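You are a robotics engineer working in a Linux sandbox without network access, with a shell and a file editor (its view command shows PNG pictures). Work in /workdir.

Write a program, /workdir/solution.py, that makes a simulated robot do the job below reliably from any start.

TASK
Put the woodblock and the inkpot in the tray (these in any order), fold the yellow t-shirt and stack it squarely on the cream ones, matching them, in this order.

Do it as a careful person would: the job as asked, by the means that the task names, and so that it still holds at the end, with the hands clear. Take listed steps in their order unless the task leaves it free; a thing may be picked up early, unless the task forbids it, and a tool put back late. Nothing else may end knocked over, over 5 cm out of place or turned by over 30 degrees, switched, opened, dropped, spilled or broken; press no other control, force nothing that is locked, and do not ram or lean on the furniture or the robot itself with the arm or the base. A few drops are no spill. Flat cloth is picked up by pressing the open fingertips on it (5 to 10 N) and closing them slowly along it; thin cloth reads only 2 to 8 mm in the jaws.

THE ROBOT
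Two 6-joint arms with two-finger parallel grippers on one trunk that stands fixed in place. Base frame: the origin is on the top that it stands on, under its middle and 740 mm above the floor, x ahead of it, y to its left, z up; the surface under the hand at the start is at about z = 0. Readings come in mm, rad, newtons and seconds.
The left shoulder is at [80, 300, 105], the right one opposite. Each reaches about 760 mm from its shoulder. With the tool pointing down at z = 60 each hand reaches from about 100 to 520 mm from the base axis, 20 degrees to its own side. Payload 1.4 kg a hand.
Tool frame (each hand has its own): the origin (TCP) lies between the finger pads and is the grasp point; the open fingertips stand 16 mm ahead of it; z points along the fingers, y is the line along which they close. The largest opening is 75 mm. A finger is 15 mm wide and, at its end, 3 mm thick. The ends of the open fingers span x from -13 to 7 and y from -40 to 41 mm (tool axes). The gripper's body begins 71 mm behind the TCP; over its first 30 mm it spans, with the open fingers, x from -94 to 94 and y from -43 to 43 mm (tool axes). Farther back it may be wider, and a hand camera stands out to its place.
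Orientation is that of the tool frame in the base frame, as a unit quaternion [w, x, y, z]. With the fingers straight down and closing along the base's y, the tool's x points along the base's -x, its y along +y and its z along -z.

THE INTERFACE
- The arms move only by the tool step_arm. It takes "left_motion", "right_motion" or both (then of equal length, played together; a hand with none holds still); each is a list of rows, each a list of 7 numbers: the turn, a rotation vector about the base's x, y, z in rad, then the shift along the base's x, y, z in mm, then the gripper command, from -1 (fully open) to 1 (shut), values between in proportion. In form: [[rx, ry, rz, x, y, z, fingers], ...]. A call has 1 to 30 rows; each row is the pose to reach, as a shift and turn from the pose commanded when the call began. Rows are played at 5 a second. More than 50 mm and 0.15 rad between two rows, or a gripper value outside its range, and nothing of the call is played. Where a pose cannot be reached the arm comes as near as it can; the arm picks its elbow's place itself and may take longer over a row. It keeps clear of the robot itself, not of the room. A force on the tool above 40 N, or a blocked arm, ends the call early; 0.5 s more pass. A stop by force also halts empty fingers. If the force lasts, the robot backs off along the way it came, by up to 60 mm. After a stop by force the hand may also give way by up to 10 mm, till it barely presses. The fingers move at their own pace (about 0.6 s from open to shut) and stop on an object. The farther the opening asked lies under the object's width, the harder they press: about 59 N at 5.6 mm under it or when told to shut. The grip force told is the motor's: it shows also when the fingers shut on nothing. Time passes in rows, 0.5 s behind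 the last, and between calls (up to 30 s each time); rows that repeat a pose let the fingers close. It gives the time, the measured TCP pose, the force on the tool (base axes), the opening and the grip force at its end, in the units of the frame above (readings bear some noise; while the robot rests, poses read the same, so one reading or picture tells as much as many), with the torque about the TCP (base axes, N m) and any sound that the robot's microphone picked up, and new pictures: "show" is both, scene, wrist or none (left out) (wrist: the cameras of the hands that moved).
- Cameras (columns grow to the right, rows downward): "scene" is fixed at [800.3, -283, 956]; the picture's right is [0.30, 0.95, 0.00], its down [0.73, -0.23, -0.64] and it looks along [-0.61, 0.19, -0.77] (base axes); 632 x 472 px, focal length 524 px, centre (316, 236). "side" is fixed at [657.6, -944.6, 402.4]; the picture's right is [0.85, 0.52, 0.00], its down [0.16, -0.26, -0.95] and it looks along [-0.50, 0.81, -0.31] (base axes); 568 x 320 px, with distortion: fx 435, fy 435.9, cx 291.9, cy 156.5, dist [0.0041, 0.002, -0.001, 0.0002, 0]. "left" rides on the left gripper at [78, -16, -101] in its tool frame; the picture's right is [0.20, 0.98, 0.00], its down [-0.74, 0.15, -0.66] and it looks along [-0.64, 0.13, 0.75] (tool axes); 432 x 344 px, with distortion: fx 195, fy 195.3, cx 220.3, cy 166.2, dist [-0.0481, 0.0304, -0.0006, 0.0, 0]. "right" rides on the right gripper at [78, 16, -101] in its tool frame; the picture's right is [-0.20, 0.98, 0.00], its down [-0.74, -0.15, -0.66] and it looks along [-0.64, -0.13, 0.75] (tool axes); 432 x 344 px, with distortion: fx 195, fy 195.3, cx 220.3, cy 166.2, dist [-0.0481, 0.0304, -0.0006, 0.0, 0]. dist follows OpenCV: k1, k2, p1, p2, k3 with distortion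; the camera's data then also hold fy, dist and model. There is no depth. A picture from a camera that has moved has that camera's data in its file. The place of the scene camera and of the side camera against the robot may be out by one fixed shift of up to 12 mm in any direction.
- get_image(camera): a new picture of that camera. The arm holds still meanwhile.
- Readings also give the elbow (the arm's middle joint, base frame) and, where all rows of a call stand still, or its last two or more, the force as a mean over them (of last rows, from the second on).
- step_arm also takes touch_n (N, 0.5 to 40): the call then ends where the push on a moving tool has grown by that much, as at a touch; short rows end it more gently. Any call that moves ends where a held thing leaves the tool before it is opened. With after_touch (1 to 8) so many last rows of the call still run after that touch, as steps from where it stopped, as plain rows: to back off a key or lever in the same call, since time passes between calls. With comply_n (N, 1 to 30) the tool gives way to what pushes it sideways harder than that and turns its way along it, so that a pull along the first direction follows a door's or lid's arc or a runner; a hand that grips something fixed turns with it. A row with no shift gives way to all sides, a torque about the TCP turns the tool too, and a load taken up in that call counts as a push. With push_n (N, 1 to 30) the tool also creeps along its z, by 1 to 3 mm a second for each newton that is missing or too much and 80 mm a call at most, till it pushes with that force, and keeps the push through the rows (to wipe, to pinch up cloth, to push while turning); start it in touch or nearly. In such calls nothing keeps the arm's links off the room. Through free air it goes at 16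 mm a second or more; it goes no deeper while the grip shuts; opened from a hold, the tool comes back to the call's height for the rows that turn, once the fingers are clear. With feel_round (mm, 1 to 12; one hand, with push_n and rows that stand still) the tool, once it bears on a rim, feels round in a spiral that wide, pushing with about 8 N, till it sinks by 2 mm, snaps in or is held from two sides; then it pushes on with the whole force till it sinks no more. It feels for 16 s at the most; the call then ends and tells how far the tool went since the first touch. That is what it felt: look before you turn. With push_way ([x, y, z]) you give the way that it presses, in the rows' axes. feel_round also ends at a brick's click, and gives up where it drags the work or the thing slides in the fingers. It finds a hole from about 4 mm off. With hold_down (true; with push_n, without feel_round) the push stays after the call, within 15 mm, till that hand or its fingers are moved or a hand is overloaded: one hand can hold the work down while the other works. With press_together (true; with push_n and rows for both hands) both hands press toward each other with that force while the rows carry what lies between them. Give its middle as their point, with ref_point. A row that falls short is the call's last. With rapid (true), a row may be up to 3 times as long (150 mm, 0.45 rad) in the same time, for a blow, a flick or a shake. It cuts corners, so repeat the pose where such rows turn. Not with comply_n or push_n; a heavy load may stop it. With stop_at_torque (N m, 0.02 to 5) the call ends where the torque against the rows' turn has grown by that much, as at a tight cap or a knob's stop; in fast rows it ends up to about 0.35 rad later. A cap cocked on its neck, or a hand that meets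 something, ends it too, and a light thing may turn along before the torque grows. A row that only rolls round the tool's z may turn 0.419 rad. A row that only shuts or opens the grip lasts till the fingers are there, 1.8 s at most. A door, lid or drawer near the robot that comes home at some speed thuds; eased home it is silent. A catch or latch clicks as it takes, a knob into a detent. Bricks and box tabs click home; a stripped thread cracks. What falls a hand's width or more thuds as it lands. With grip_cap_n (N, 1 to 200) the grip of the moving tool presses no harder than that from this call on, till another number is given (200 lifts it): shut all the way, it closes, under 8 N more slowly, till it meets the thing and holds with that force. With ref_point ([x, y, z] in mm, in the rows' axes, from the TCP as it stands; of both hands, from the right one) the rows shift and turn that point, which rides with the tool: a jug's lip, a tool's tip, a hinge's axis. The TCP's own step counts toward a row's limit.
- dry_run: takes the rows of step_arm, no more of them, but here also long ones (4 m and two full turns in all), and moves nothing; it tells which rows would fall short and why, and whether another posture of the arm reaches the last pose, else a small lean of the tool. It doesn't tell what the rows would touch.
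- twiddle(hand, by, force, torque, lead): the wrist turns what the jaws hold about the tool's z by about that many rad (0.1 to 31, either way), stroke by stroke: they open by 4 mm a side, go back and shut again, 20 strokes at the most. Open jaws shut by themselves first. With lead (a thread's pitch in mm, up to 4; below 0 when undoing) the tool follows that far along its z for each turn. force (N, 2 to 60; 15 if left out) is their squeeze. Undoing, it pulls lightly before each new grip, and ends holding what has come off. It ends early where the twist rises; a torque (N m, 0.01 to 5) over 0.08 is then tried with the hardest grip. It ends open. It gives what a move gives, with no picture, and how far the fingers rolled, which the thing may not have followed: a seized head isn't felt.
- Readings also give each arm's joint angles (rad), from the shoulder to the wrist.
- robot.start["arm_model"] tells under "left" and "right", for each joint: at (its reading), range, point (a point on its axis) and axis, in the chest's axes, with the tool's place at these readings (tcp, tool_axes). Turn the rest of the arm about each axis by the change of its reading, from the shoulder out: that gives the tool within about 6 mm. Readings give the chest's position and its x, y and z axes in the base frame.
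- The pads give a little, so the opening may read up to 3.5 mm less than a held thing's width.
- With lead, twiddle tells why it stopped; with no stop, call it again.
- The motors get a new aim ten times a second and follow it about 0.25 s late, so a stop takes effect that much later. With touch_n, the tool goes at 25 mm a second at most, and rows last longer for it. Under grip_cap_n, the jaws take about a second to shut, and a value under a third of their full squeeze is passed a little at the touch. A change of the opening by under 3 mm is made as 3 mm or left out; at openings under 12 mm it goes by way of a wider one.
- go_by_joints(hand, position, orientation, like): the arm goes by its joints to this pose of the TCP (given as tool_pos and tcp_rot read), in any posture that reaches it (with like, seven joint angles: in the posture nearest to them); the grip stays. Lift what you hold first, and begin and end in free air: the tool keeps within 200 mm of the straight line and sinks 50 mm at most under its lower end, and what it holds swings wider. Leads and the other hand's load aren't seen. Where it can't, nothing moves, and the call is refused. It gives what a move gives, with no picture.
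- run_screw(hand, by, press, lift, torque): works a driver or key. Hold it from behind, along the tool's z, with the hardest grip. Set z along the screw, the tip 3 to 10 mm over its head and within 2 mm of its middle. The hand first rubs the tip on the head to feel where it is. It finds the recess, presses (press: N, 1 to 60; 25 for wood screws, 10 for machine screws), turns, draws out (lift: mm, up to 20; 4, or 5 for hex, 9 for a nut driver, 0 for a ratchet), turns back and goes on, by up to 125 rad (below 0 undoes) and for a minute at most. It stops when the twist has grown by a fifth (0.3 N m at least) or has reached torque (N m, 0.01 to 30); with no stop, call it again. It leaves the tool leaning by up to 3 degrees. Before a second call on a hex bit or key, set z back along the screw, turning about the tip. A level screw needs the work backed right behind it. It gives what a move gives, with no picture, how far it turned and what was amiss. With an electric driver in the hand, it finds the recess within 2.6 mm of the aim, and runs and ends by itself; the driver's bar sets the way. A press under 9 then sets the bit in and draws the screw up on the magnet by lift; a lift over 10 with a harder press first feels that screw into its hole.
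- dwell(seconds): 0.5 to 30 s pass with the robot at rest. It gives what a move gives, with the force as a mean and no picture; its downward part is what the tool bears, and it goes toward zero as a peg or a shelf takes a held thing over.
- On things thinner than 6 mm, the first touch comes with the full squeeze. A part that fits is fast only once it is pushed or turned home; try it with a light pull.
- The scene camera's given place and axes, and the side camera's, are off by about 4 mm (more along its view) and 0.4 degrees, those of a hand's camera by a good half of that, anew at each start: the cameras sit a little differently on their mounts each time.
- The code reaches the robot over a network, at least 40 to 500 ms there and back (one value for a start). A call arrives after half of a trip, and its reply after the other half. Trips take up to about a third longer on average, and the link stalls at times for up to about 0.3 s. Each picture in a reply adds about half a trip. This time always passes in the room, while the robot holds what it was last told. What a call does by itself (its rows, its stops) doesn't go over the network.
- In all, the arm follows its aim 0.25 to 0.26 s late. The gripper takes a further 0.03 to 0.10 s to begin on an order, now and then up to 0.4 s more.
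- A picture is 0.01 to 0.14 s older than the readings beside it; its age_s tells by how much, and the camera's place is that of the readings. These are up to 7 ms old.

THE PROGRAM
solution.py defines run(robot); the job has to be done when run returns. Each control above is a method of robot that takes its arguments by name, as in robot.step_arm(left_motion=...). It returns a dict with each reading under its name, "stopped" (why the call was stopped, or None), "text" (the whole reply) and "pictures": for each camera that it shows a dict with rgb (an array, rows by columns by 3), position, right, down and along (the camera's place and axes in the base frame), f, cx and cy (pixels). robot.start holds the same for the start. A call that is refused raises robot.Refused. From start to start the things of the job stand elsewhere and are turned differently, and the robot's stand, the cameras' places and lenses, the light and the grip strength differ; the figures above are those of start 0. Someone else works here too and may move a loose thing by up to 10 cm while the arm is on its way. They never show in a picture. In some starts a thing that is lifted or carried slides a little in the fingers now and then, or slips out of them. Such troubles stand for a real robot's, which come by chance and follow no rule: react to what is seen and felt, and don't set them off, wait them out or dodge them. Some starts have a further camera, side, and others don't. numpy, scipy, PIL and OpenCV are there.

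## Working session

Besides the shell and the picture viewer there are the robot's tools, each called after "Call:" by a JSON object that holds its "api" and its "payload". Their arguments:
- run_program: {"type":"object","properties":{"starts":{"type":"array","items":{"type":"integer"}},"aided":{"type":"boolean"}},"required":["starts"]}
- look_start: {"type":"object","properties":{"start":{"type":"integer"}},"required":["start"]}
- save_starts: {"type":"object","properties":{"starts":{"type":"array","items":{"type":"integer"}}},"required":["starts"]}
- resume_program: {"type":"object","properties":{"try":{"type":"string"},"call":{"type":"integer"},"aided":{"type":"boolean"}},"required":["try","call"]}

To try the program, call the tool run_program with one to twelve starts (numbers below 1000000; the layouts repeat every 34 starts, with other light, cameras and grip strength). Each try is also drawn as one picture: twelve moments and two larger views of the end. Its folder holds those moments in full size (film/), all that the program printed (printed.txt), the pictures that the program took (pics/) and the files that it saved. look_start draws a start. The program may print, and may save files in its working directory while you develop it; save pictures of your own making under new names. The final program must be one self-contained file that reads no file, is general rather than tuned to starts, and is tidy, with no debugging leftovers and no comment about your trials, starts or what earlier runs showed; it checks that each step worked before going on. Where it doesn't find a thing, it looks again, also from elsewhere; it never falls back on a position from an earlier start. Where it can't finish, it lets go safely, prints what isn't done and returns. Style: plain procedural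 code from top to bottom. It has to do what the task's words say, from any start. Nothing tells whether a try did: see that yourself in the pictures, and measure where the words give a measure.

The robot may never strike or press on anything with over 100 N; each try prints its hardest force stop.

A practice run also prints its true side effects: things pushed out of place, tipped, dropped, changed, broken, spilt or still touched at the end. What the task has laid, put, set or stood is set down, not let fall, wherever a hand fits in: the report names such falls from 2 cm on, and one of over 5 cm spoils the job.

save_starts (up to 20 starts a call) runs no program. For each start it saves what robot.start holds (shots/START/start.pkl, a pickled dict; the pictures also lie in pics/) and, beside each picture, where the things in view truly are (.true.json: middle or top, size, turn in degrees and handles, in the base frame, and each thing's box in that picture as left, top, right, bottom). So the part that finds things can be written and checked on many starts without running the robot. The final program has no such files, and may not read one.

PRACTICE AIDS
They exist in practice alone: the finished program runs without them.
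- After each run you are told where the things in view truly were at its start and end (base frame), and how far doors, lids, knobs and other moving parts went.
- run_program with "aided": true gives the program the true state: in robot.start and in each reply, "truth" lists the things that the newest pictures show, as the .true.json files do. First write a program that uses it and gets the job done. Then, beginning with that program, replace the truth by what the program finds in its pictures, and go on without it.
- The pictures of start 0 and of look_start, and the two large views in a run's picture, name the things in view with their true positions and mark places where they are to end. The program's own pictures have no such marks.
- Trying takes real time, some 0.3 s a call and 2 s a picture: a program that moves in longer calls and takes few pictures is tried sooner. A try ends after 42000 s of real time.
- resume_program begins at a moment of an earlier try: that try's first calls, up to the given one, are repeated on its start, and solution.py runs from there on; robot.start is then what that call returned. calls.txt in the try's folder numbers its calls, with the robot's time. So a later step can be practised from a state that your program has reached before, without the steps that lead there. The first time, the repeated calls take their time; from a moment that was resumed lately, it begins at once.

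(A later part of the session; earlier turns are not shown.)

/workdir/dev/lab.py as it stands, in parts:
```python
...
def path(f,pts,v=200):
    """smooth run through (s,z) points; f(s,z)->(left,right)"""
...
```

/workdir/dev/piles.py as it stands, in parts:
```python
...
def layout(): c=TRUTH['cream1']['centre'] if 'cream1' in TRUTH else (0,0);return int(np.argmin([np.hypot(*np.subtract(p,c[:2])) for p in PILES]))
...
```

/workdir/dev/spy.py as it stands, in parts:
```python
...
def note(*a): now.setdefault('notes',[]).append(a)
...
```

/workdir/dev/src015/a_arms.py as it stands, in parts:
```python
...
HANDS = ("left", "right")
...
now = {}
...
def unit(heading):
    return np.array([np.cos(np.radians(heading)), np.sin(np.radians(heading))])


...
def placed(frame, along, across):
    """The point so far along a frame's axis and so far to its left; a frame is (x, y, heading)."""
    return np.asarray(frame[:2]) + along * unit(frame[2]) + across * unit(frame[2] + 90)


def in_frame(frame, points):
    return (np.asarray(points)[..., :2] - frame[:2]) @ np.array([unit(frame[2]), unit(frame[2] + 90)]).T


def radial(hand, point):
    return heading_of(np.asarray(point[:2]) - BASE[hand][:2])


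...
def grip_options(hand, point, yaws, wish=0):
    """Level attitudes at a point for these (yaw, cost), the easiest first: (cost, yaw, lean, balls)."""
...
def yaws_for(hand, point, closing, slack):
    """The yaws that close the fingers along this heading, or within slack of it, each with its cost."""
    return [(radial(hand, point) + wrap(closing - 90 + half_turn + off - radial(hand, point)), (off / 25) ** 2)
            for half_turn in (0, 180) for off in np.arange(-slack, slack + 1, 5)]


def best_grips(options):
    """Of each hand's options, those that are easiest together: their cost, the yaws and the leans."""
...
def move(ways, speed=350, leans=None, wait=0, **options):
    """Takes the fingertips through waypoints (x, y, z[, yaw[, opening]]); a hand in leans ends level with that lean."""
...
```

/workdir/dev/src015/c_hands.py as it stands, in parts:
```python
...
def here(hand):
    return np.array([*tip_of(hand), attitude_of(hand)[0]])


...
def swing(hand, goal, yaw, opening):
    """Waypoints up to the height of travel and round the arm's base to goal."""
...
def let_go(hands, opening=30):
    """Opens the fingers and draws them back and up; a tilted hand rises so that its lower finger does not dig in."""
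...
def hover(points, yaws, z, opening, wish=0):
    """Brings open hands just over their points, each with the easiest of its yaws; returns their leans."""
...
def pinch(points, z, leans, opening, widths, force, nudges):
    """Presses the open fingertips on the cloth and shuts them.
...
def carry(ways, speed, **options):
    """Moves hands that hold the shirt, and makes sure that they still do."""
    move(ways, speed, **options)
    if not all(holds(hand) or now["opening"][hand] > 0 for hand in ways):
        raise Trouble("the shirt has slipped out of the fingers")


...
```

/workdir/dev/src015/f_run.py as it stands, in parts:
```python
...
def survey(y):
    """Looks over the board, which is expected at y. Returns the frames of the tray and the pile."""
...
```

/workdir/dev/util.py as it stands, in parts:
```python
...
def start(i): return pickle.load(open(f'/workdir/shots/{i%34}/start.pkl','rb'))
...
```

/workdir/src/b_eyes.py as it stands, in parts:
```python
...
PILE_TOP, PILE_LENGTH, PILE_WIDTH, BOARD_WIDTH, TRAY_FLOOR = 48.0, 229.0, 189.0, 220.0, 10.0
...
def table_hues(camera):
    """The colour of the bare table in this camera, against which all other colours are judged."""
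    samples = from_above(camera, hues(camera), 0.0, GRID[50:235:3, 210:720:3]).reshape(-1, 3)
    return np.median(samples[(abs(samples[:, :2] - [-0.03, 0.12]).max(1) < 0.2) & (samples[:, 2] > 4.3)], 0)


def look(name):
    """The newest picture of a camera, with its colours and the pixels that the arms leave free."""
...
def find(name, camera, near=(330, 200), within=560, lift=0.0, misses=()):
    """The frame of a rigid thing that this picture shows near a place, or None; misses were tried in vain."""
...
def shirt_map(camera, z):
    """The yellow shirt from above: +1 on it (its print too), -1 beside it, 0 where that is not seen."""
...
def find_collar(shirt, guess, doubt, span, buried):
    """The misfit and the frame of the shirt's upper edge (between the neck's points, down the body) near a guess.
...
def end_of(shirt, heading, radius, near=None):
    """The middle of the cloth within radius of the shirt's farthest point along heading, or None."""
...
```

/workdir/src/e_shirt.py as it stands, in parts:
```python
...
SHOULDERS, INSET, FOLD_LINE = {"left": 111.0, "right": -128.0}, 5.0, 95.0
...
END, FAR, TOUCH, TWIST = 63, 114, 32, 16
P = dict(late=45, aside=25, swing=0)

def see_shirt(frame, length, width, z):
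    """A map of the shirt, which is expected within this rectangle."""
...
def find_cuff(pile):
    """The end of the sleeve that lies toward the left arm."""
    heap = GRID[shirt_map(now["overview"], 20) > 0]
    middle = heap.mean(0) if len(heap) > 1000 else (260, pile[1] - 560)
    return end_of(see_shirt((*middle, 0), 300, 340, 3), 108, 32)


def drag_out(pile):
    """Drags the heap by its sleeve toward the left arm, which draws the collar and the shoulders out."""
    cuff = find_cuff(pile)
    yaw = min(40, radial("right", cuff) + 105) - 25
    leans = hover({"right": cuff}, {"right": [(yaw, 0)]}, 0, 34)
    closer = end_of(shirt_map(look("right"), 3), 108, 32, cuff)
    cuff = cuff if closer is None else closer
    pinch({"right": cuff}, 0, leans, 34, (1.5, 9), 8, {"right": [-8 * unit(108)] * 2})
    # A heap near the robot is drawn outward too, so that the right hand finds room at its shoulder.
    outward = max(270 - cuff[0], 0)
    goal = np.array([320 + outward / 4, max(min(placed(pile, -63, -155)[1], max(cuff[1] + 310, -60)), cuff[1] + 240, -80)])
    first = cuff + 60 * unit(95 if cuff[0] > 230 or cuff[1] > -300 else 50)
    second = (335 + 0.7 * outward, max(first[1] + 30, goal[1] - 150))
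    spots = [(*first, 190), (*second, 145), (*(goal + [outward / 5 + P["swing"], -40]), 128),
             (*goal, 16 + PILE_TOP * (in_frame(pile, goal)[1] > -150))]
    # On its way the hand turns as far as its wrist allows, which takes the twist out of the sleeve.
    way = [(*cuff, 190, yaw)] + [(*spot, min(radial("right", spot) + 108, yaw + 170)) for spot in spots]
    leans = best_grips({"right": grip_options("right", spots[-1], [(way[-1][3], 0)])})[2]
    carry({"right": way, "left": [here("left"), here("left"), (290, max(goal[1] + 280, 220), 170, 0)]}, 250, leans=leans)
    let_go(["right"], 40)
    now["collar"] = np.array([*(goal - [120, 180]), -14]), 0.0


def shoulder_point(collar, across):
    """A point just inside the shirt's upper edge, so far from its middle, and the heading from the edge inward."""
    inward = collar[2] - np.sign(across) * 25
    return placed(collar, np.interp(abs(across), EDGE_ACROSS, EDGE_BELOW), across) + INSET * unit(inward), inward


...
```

View /workdir/pics/m.png

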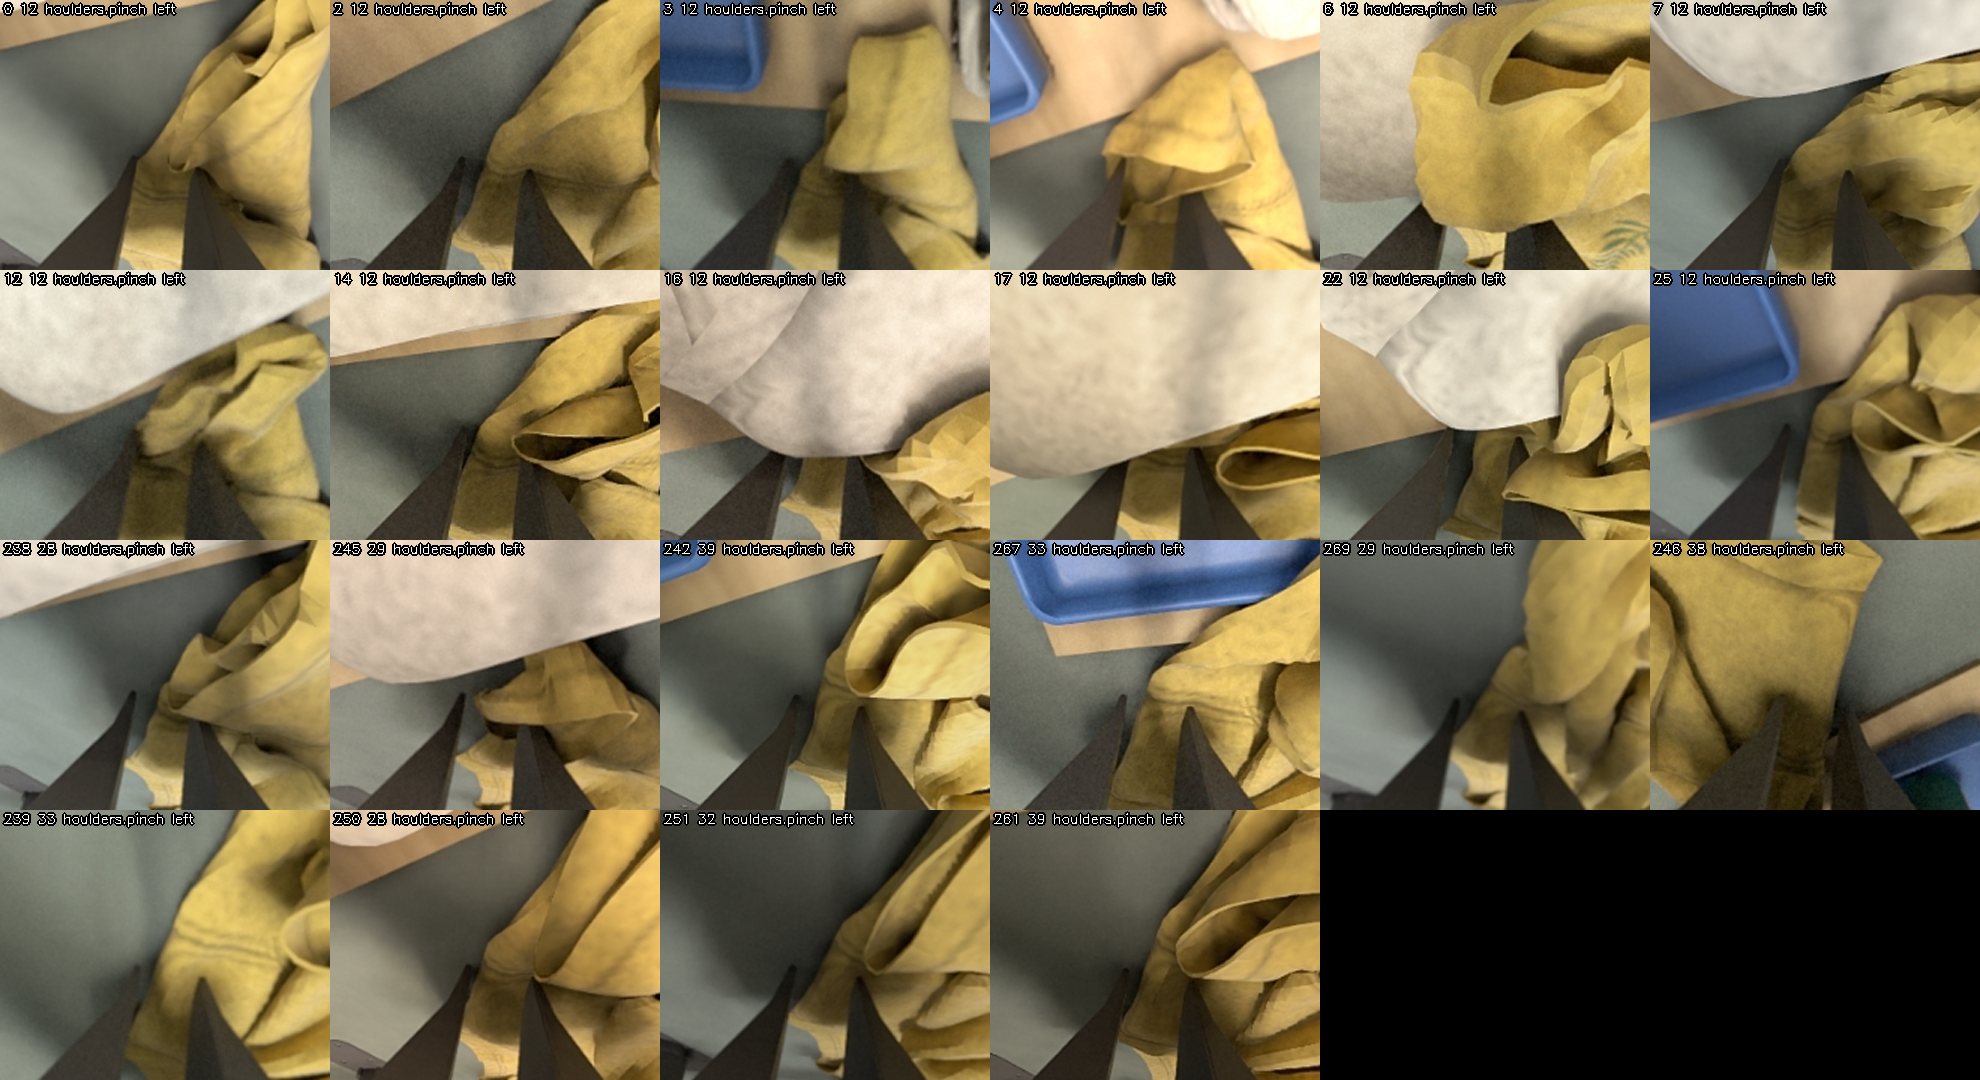

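```bash
cd /workdir; C=6 W=330 python3 dev/t18.py 15 drag_out.hover:right:0,drag_out.pinch:right:1,drag_out.let_go:right:0 238 245 250 251 261 239; cp pics/m.png pics/m1.png; python3 - <<'E'
import sys;sys.path.insert(0,'/workdir/dev');import util
print([e['tag'] for e in util.log(13,6)])
E
C=6 W=330 python3 dev/t18.py 13 hover:left:-1 0 2 3 4 5 6 7 12 14 15 16 17;python3 -c "
import cv2,numpy as np
cv2.imwrite('pics/m.png',np.vstack([cv2.imread('pics/m1.png'),cv2.imread('pics/m.png')]))"
```

```text
['start', 'survey.clear_view', 'find_cuff.clear_view', 'hover', 'pinch', 'pinch', 'drag.carry', 'drag.let_go', 'see_shirt.clear_view', '', 'hover']
```

View /workdir/pics/m.png

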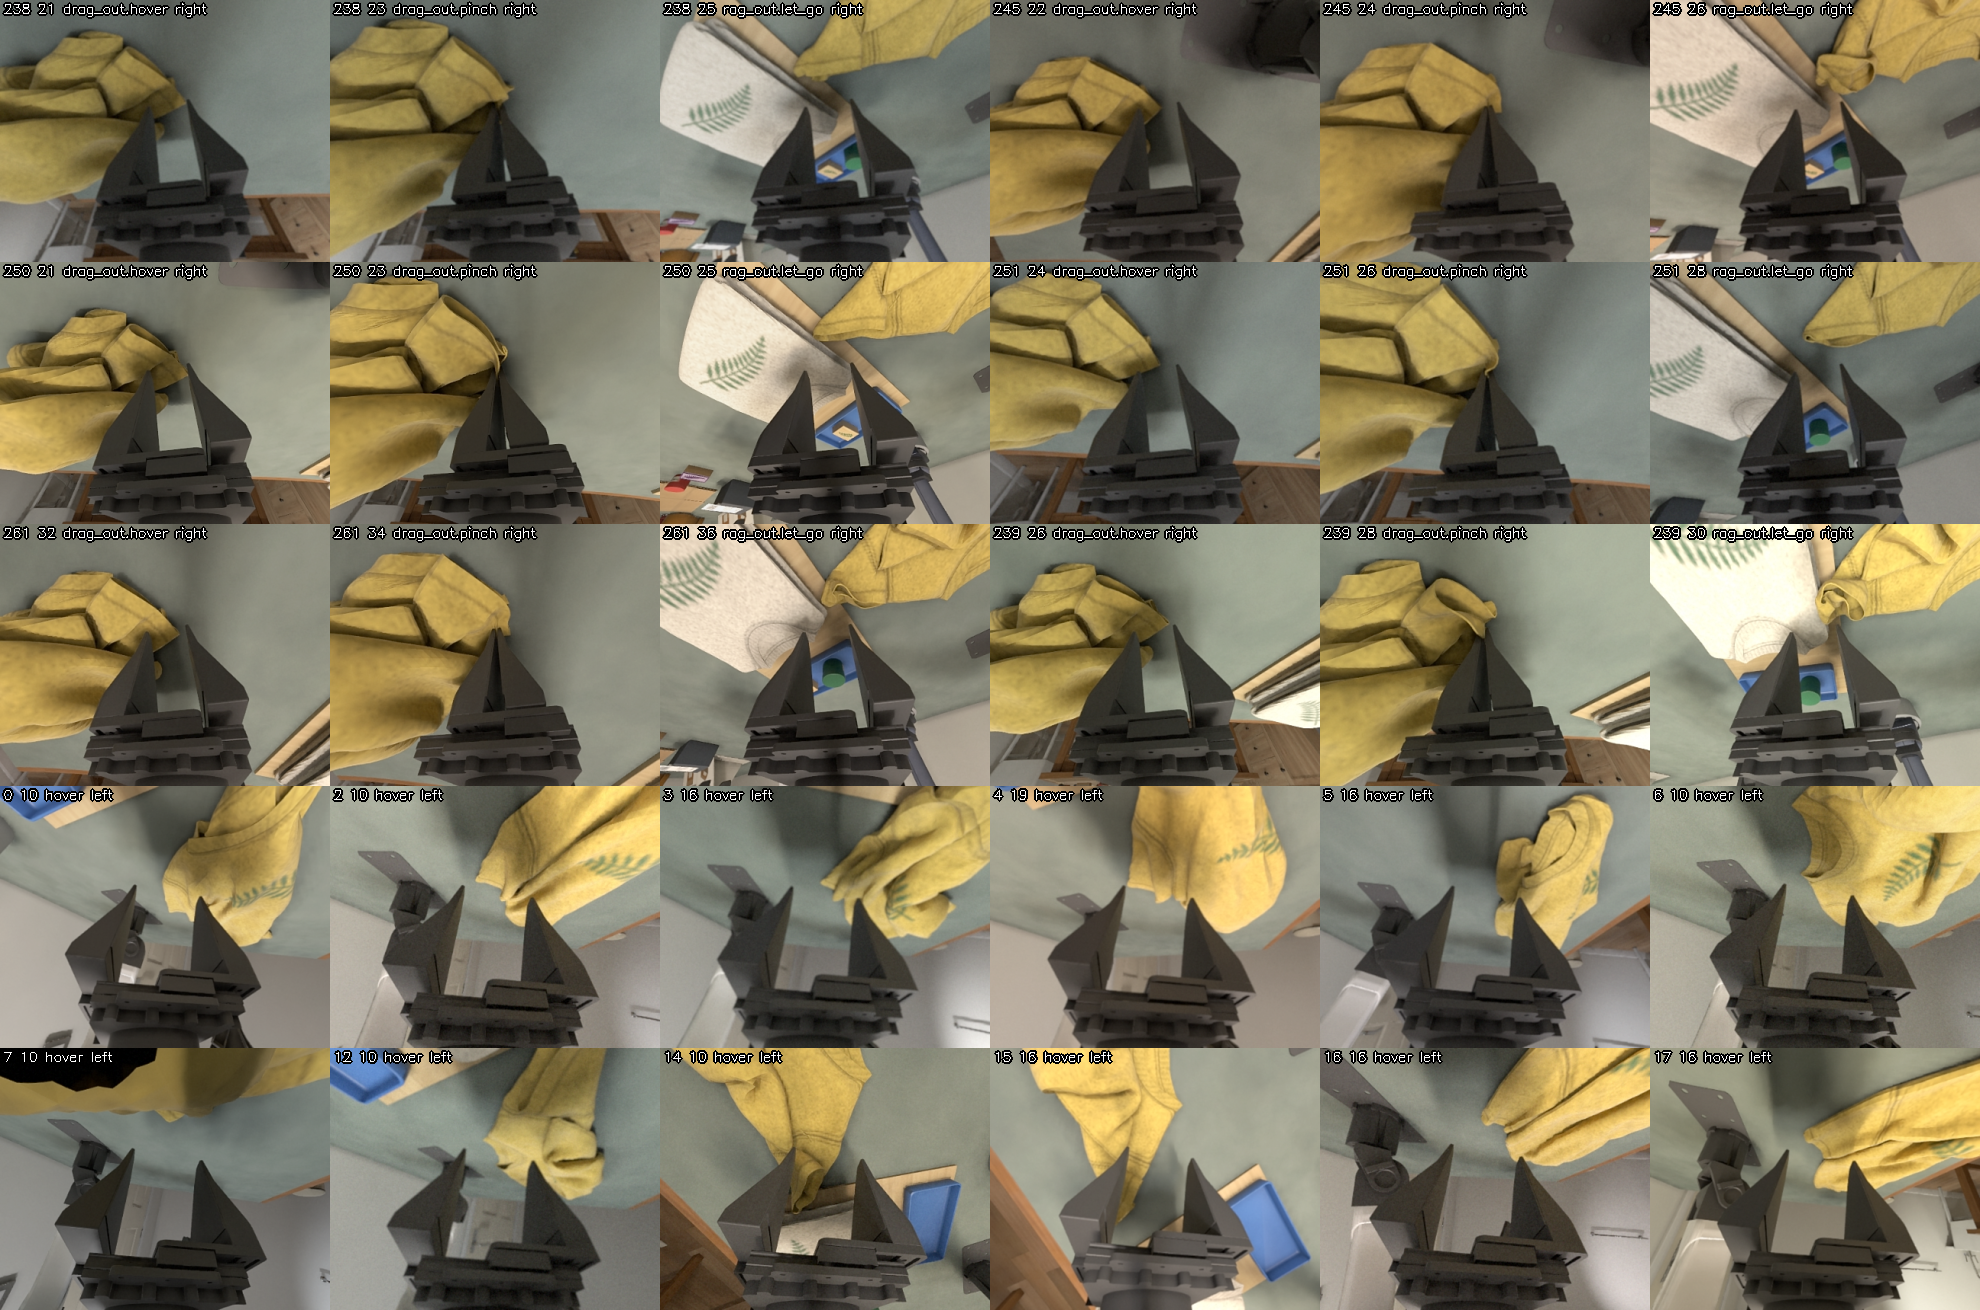

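```bash
cd /workdir
python3 - <<'E'
s=open('src/e_shirt.py').read()
a=s.index('def drag_out(');b=s.index('def shoulder_point(')
s=s[:a]+'''def drag_out(pile):
    """Drags the heap by its sleeve toward the left arm, which draws the collar and the shoulders out."""
    cuff = find_cuff(pile)
    yaw = min(40, radial("right", cuff) + 105) - 25
    leans = hover({"right": cuff}, {"right": [(yaw, 0)]}, 0, 34)
    closer = end_of(shirt_map(look("right"), 3), 108, 32, cuff)
    cuff = (cuff if closer is None else closer) + P["along"] * unit(205)
    pinch({"right": cuff}, 0, leans, 34, (1.5, 9), 8, {"right": [-8 * unit(108)] * 2})
    # A heap near the robot is drawn outward too, so that the right hand finds room at its shoulder.
    outward = max(270 - cuff[0], 0)
    y = max(min(placed(pile, -63, -195)[1], max(cuff[1] + 270, -100)), cuff[1] + 200, -120)
    goal = np.array([320 + 0.45 * outward, y])
    first = cuff + 60 * unit(95 if cuff[0] > 230 or cuff[1] > -300 else 50)
    second = (335 + 0.7 * outward, max(first[1] + 30, goal[1] - 110))
    # The sleeve stays taut as it comes down, so that its cuff does not fall on the shoulder.
    end = goal + P["leg"] * unit(P["way"])
    low = 16 + PILE_TOP * (in_frame(pile, end)[1] > -125)
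    spots = [(*first, 190), (*second, 145), (*goal, 128), (*(0.35 * goal + 0.65 * end), low + 40), (*end, low)]
    # On its way the hand turns as far as its wrist allows, which takes the twist out of the sleeve.
    way = [(*cuff, 190, yaw)] + [(*spot, min(radial("right", spot) + 108, yaw + 170)) for spot in spots]
    leans = best_grips({"right": grip_options("right", spots[-1], [(way[-1][3], 0)])})[2]
    carry({"right": way, "left": [here("left"), here("left"), (290, max(y + 320, 220), 170, 0)]}, 250, leans=leans)
    let_go(["right"], 40)
    now["collar"] = np.array([*(goal - [120, 140]), -14]), 0.0


'''+s[b:]
s=s.replace("P = dict(late=45, aside=25, swing=0)","P = dict(late=45, aside=35, along=0, leg=80, way=55)")
open('src/e_shirt.py','w').write(s)
E
cat > dev/p16.py <<'E'


#        along leg way
VARIANT={0:(0,80,55),6:(0,80,55),13:(0,80,55),7:(10,80,55),3:(10,80,55),9:(10,80,55),2:(10,95,35),12:(20,80,55),16:(20,80,55),18:(20,80,55),14:(20,95,35),22:(10,95,35)}
def main(robot):
    now.update(robot.start, robot=robot, scene=robot.start["pictures"]["scene"], opening=dict.fromkeys(HANDS, 75.0))
    now["table"] = {name: table_hues(robot.start["pictures"][name]) for name in ("scene", *HANDS)}
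    now["scene shift"] = np.zeros(3)
    glimpse = find("tray", look("scene"))
    tray, pile = survey(60 if glimpse is None else glimpse[1])
    V=VARIANT[layout()];P.update(along=V[0],leg=V[1],way=V[2]);note('variant',V)
    drag_out(pile)
    place=now['collar'][0]
    shirt = see_shirt((*placed(place, 70, 0), place[2]), 240, 460, 4)
    misfit, collar = find_collar(shirt, place, np.array([60, 60, 35]), (-128,128), 12);note('collar1',misfit,collar,place)
    p,inward=shoulder_point(collar,111)
    move({'left':swing('left',(*placed(collar,40,150),150),-60,75)},500,wait=1,show='wrist')
    hover({'left':p},{'left':yaws_for('left',p,inward,25)},0,60)
E
dev/build.sh dev/spy.py dev/piles.py dev/p16.py; sed -n 1,80p dev/sim.py
```

```text
1144 solution.py
"""stand-in robot: kinematics, lag, the local cloth and flat-shaded pictures"""
import sys,os,pickle,json,time,numpy as np,cv2
sys.path.insert(0,'/workdir/dev')
import util,kin,lab,cloth
from lab import HANDS as LH,A3,tick,boxtris,X,V,at
from kin import Rot,Rz
HS=('left','right')
np.set_printoptions(precision=1,suppress=True,linewidth=200,legacy='1.25');COLS=int(os.environ.get('COLS',8))
CLOTH=not os.environ.get('NOCLOTH')
class Sim:
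    class Refused(Exception): pass
    def __init__(s,i,g):
        s.g=g;s.s0=util.start(i);s.T=util.things(i);s.t=0;s.n=0;s.i=i;s.ims=[];s.dragged=False;s.held={};s.worst={}
        s.c={h:(np.array(s.s0[h+'_tool_pos']),Rot.from_quat(np.roll(s.s0[h+'_tcp_rot'],-1)).as_matrix(),75.) for h in HS}
        b=s.T['stock board'];p=s.T['cream1'];s.front=480 if b['centre'][0]<310 else 530 if b['centre'][0]<355 else 580
        cloth.material(*[(15,.5,.6),(13,.8,.4),(17,.4,.8)][int(os.environ.get('MAT',0))])
        lab.world(s.front,(*p['centre'][:2],p['yaw']-90));s.err=np.random.RandomState(i).randn(3)*[6,6,2]
        cloth.flat(np.array(s.T['yellow t-shirt']['centre'][:2])-[100,0],0);c=X[:,:2].mean(0);X[:,:2]=c+(X[:,:2]-c)*.5
        for h in LH.values(): h['at']=[]
        s.start=s.rep(['scene','left','right'])
    def balls(s,h): p,R,_=s.c[h];return s.g['arm_shape'](h,p+16*R[:,2],R)[1]
    def picture(s,name):
        c={k:v for k,v in s.s0['pictures'][name].items() if k!='rgb'};H,W=s.s0['pictures'][name]['rgb'].shape[:2]
        if name in HS:
            p,R,_=s.c[name];p0=np.array(s.s0[name+'_tool_pos']);R0=Rot.from_quat(np.roll(s.s0[name+'_tcp_rot'],-1)).as_matrix();M=R@R0.T
            c.update(position=p+M@(c['position']-p0),**{k:M@c[k] for k in('right','down','along')})
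        c['dist']=None;t=dict(c);t['position']=c['position']+(s.err if name=='scene' else 0)
        def project(A): d=A-t['position'];z=d@t['along'];return np.c_[util.proj(t,A),np.where(z>5,1/np.maximum(z,1),-1)]
        B=[]
        for n,col in(('stock board',(205,170,120)),('cream1',(235,230,215)),('cream0',(235,230,215)),('tray',(70,100,160)),('inkpot',(50,110,75)),('woodblock',(205,165,115))):
            x=s.T[n];B+=[boxtris(np.array(x['centre']),np.array([20.3,5.5,20]),a,col) for a in range(0,180,30)] if n=='inkpot' else [boxtris(np.array(x['centre']),np.array(x['size'])/2,x['yaw'],col)]
        im,m,z=cloth.draw(project,t['position'],W,H,(np.vstack([b[0] for b in B]),np.vstack([b[1] for b in B])))
        v,u=np.mgrid[:H,:W];ray=((u-t['cx'])/t['f'])[...,None]*t['right']+((v-t['cy'])/t.get('fy',t['f']))[...,None]*t['down']+t['along']
        P=t['position']+ray*(t['position'][2]/np.maximum(-ray[...,2],1e-3))[...,None];im[~m]=np.where((P[...,0]<s.front)[...,None],(132,142,126),(110,75,50))[~m]
        for h in HS:
            if h==name: continue
            for b,r in zip(s.balls(h),s.g['RADII']):
                q=project(b[None])[0]
                if q[2]>0: im[((u-q[0])**2+(v-q[1])**2<(r*t['f']*q[2])**2)&(z<q[2])]=(55,55,58)
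        c['rgb']=np.clip(im,0,255).astype(np.uint8);return c
    def rep(s,cams=(),text=''):
        r=dict(time_s=s.t,stopped=None,text=text,pictures={c:s.picture(c) for c in cams})
        for h,(p,R,w) in s.c.items():
            r[h+'_tool_pos']=list(p);r[h+'_tcp_rot']=list(np.roll(Rot.from_matrix(R).as_quat(),1));r[h+'_force']=[0,0,0];r[h+'_mean force']=[0,0,0]
            r[h+'_grip_width']=max(w,min(s.T[s.held[h][0]]['size'][:2])-2 if h in s.held else (4.2 if 'side' in str(s.g.get('TAG')) else 2.6) if LH[h[0]]['at'] or not(CLOTH and s.dragged) else 0)
        y=s.T['yellow t-shirt']
        if s.dragged:
            rect=cv2.boxPoints(cv2.minAreaRect(X[:,:2].astype(np.float32)))
            y=dict(name=y['name'],centre=X[:,:3].mean(0).tolist(),own_corners=[at(*a).round().tolist() for a in((440,-166),(440,166),(165,205),(165,-205))],neck=((at(0,60)+at(0,-60)+at(12,0))/3).tolist(),top_z=float(X[:,2].max()),corners=[[*map(float,q),0] for q in rect])
        r['truth']=[x for n,x in s.T.items() if n!='yellow t-shirt']+[y]
        if 'scene' in cams or 'side' in cams: tg=s.g.get('TAG',[s.n])[0];hang=any(H['at'] for H in LH.values());lab.shot('',('x' if 'sides' in tg else 'y') if hang else 't',520);s.ims.append((tg,lab.IMS[-1] if 'scene' in cams and s.dragged else None))
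        return r
    def get_image(s,camera): s.t+=.3;return s.rep([camera])
    def dry_run(s,**k): return s.rep()
    def grab(s,h,p,R,w):
        z0=p[2]+16*R[2,2];c0=p+16*R[:,2];H=LH[h[0]];J=[];ex=R[:,0]*[1,1,0];ex/=np.linalg.norm(ex);ey=R[:,1];up=A3(0,0,1)
        for x in(-6,5):
            for k in(-1,0,1):
                c=c0+x*ex+k*w/2*ey;hs=cloth.hits(c);n=len(hs)
                for j,(z,t,wt) in enumerate(hs):
                    cur=A3(c[0],c[1],z);m=n-1-j;q1=c0+x*ex+(k*(1.6+2.2*m)*ey+(1.5+2*m)*up if k else (w/2-1+2.2*m)*up);qp=c+(1.2+2.1*m)*up
                    a=[t,wt,R.T@(cur-p),cur];H['at'].append(a);J.append((a,a[2].copy(),R.T@(q1-p),R.T@(qp-p),k))
        return J
    def step_arm(s,left_motion=None,right_motion=None,rapid=False,push_n=None,show='none',**kw):
        s.n+=1;M={h:m for h,m in zip(HS,(left_motion,right_motion)) if m};n=len(left_motion or right_motion);text='';tag=s.g.get('TAG',[s.n])[0]
        assert all(len(m)==n for m in M.values()) and 1<=n<=30 and not(rapid and push_n)
        seq={}
        for h,m in M.items():
            p0,R0,w0=s.c[h];seq[h]=[s.c[h]];k=3 if rapid else 1
            for row in m:
                p=p0+row[3:6];R=Rot.from_rotvec(row[:3]).as_matrix()@R0;lp,lR,_=seq[h][-1]
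                assert np.linalg.norm(p-lp)<=50*k and Rot.from_matrix(R@lR.T).magnitude()<=.15*k and abs(row[6])<=1,(h,tag,np.linalg.norm(p-lp),Rot.from_matrix(R@lR.T).magnitude(),row[6])
                q,mg=kin.ik(h,p,R)
                if mg<0: s.worst[tag,h,'unreach']=min(s.worst.get((tag,h,'unreach'),0),round(mg,2))
                dq=np.abs(q-kin.ik(h,lp,lR)[0]).max()
                if dq>.62: s.worst[tag,h,'jump']=max(s.worst.get((tag,h,'jump'),0),round(dq,2))
                seq[h].append((p,R,37.5*(1-row[6])))
        for k in range(1,n+1):
            for h in M: s.c[h]=seq[h][k]
            d=s.g['gap'](s.balls('left'),s.g['RADII'],s.balls('right'),s.g['RADII'])
```

```bash
cd /workdir && wc -l src/*.py solution.py && cat dev/p16.py
```

```text
   275 src/a_arms.py
   249 src/b_eyes.py
   129 src/c_hands.py
   103 src/d_things.py
   216 src/e_shirt.py
   102 src/f_run.py
  1144 solution.py
  2218 total
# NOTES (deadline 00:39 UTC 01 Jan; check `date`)
## Simulator cost
- run_program: 12 starts run in PARALLEL, ~50 real s per sim s (30 alone); cloth at rest ~6. push_n pinches are very slow (4-13 sim s). Reply is ~1000 tokens/start + prints -> print little, log to log.pkl.
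- A row out of reach ends the call with stopped=None (text has 'out of reach'); own IK in dev/kin.py matches readings.
- "arm would meet the robot's body" when right TCP is within ~150 mm of its base (60,-300).
## Layouts (34, shots/N has start.pkl + truth; truths.txt)
- heap has the same shape in all layouts (shift + yaw 142..177 of centre->neck). Heap frame u->neck: sleeve C corner (78,-98), other C corner (118,-27), sleeve D corner (-94,79); truth own C (72,-84), D (-72,61).
- table front edge x=480..580, right edge y=-770..-420; board right edge y=-162..+255 (mostly ~-110), pile y=-27..376, collar of the pile toward the robot. Arm plate x<100,y -400..-200.
- left arm pinch reach r<=640 from (60,300) (tilt<=35-40, camera low), tool-down reach 468.
## Shirt: two-layer tube, body ~325 wide x ~440, sleeves droop, span ~500, fern on front. Target 189x229.
- run 004: right drags C to the left arm, left pinches C, right pinches D, lift+stretch (span 450-490), drag toward robot -> nearly flat, FRONT UP, collar (100 mm) flopped under, sleeve C often twisted. Hanging, front faces +x.
## Files: dev/kin.py (ik/fk), dev/lib1.py (motion lib), dev/util.py (proj, topview, log, pics), dev/mont.py, dev/fake.py
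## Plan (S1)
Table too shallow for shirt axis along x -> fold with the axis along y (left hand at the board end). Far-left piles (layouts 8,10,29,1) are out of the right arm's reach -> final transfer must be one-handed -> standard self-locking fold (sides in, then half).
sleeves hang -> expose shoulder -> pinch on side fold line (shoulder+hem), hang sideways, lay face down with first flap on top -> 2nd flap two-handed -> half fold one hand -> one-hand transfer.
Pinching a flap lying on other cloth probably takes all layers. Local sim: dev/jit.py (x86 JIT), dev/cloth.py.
## Context 2: use 23:42 UTC 31 Dec as the hard deadline.
P8 (primary): A drag C, B sleeve hang+lay, mid-pinch half fold (2 hands, lay away from robot, chest up), pinch on side fold line (collar end + fold end), Z-lay on the pile.


#        along leg way
VARIANT={0:(0,80,55),6:(0,80,55),13:(0,80,55),7:(10,80,55),3:(10,80,55),9:(10,80,55),2:(10,95,35),12:(20,80,55),16:(20,80,55),18:(20,80,55),14:(20,95,35),22:(10,95,35)}
def main(robot):
    now.update(robot.start, robot=robot, scene=robot.start["pictures"]["scene"], opening=dict.fromkeys(HANDS, 75.0))
    now["table"] = {name: table_hues(robot.start["pictures"][name]) for name in ("scene", *HANDS)}
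    now["scene shift"] = np.zeros(3)
    glimpse = find("tray", look("scene"))
    tray, pile = survey(60 if glimpse is None else glimpse[1])
    V=VARIANT[layout()];P.update(along=V[0],leg=V[1],way=V[2]);note('variant',V)
    drag_out(pile)
    place=now['collar'][0]
    shirt = see_shirt((*placed(place, 70, 0), place[2]), 240, 460, 4)
    misfit, collar = find_collar(shirt, place, np.array([60, 60, 35]), (-128,128), 12);note('collar1',misfit,collar,place)
    p,inward=shoulder_point(collar,111)
    move({'left':swing('left',(*placed(collar,40,150),150),-60,75)},500,wait=1,show='wrist')
    hover({'left':p},{'left':yaws_for('left',p,inward,25)},0,60)
```

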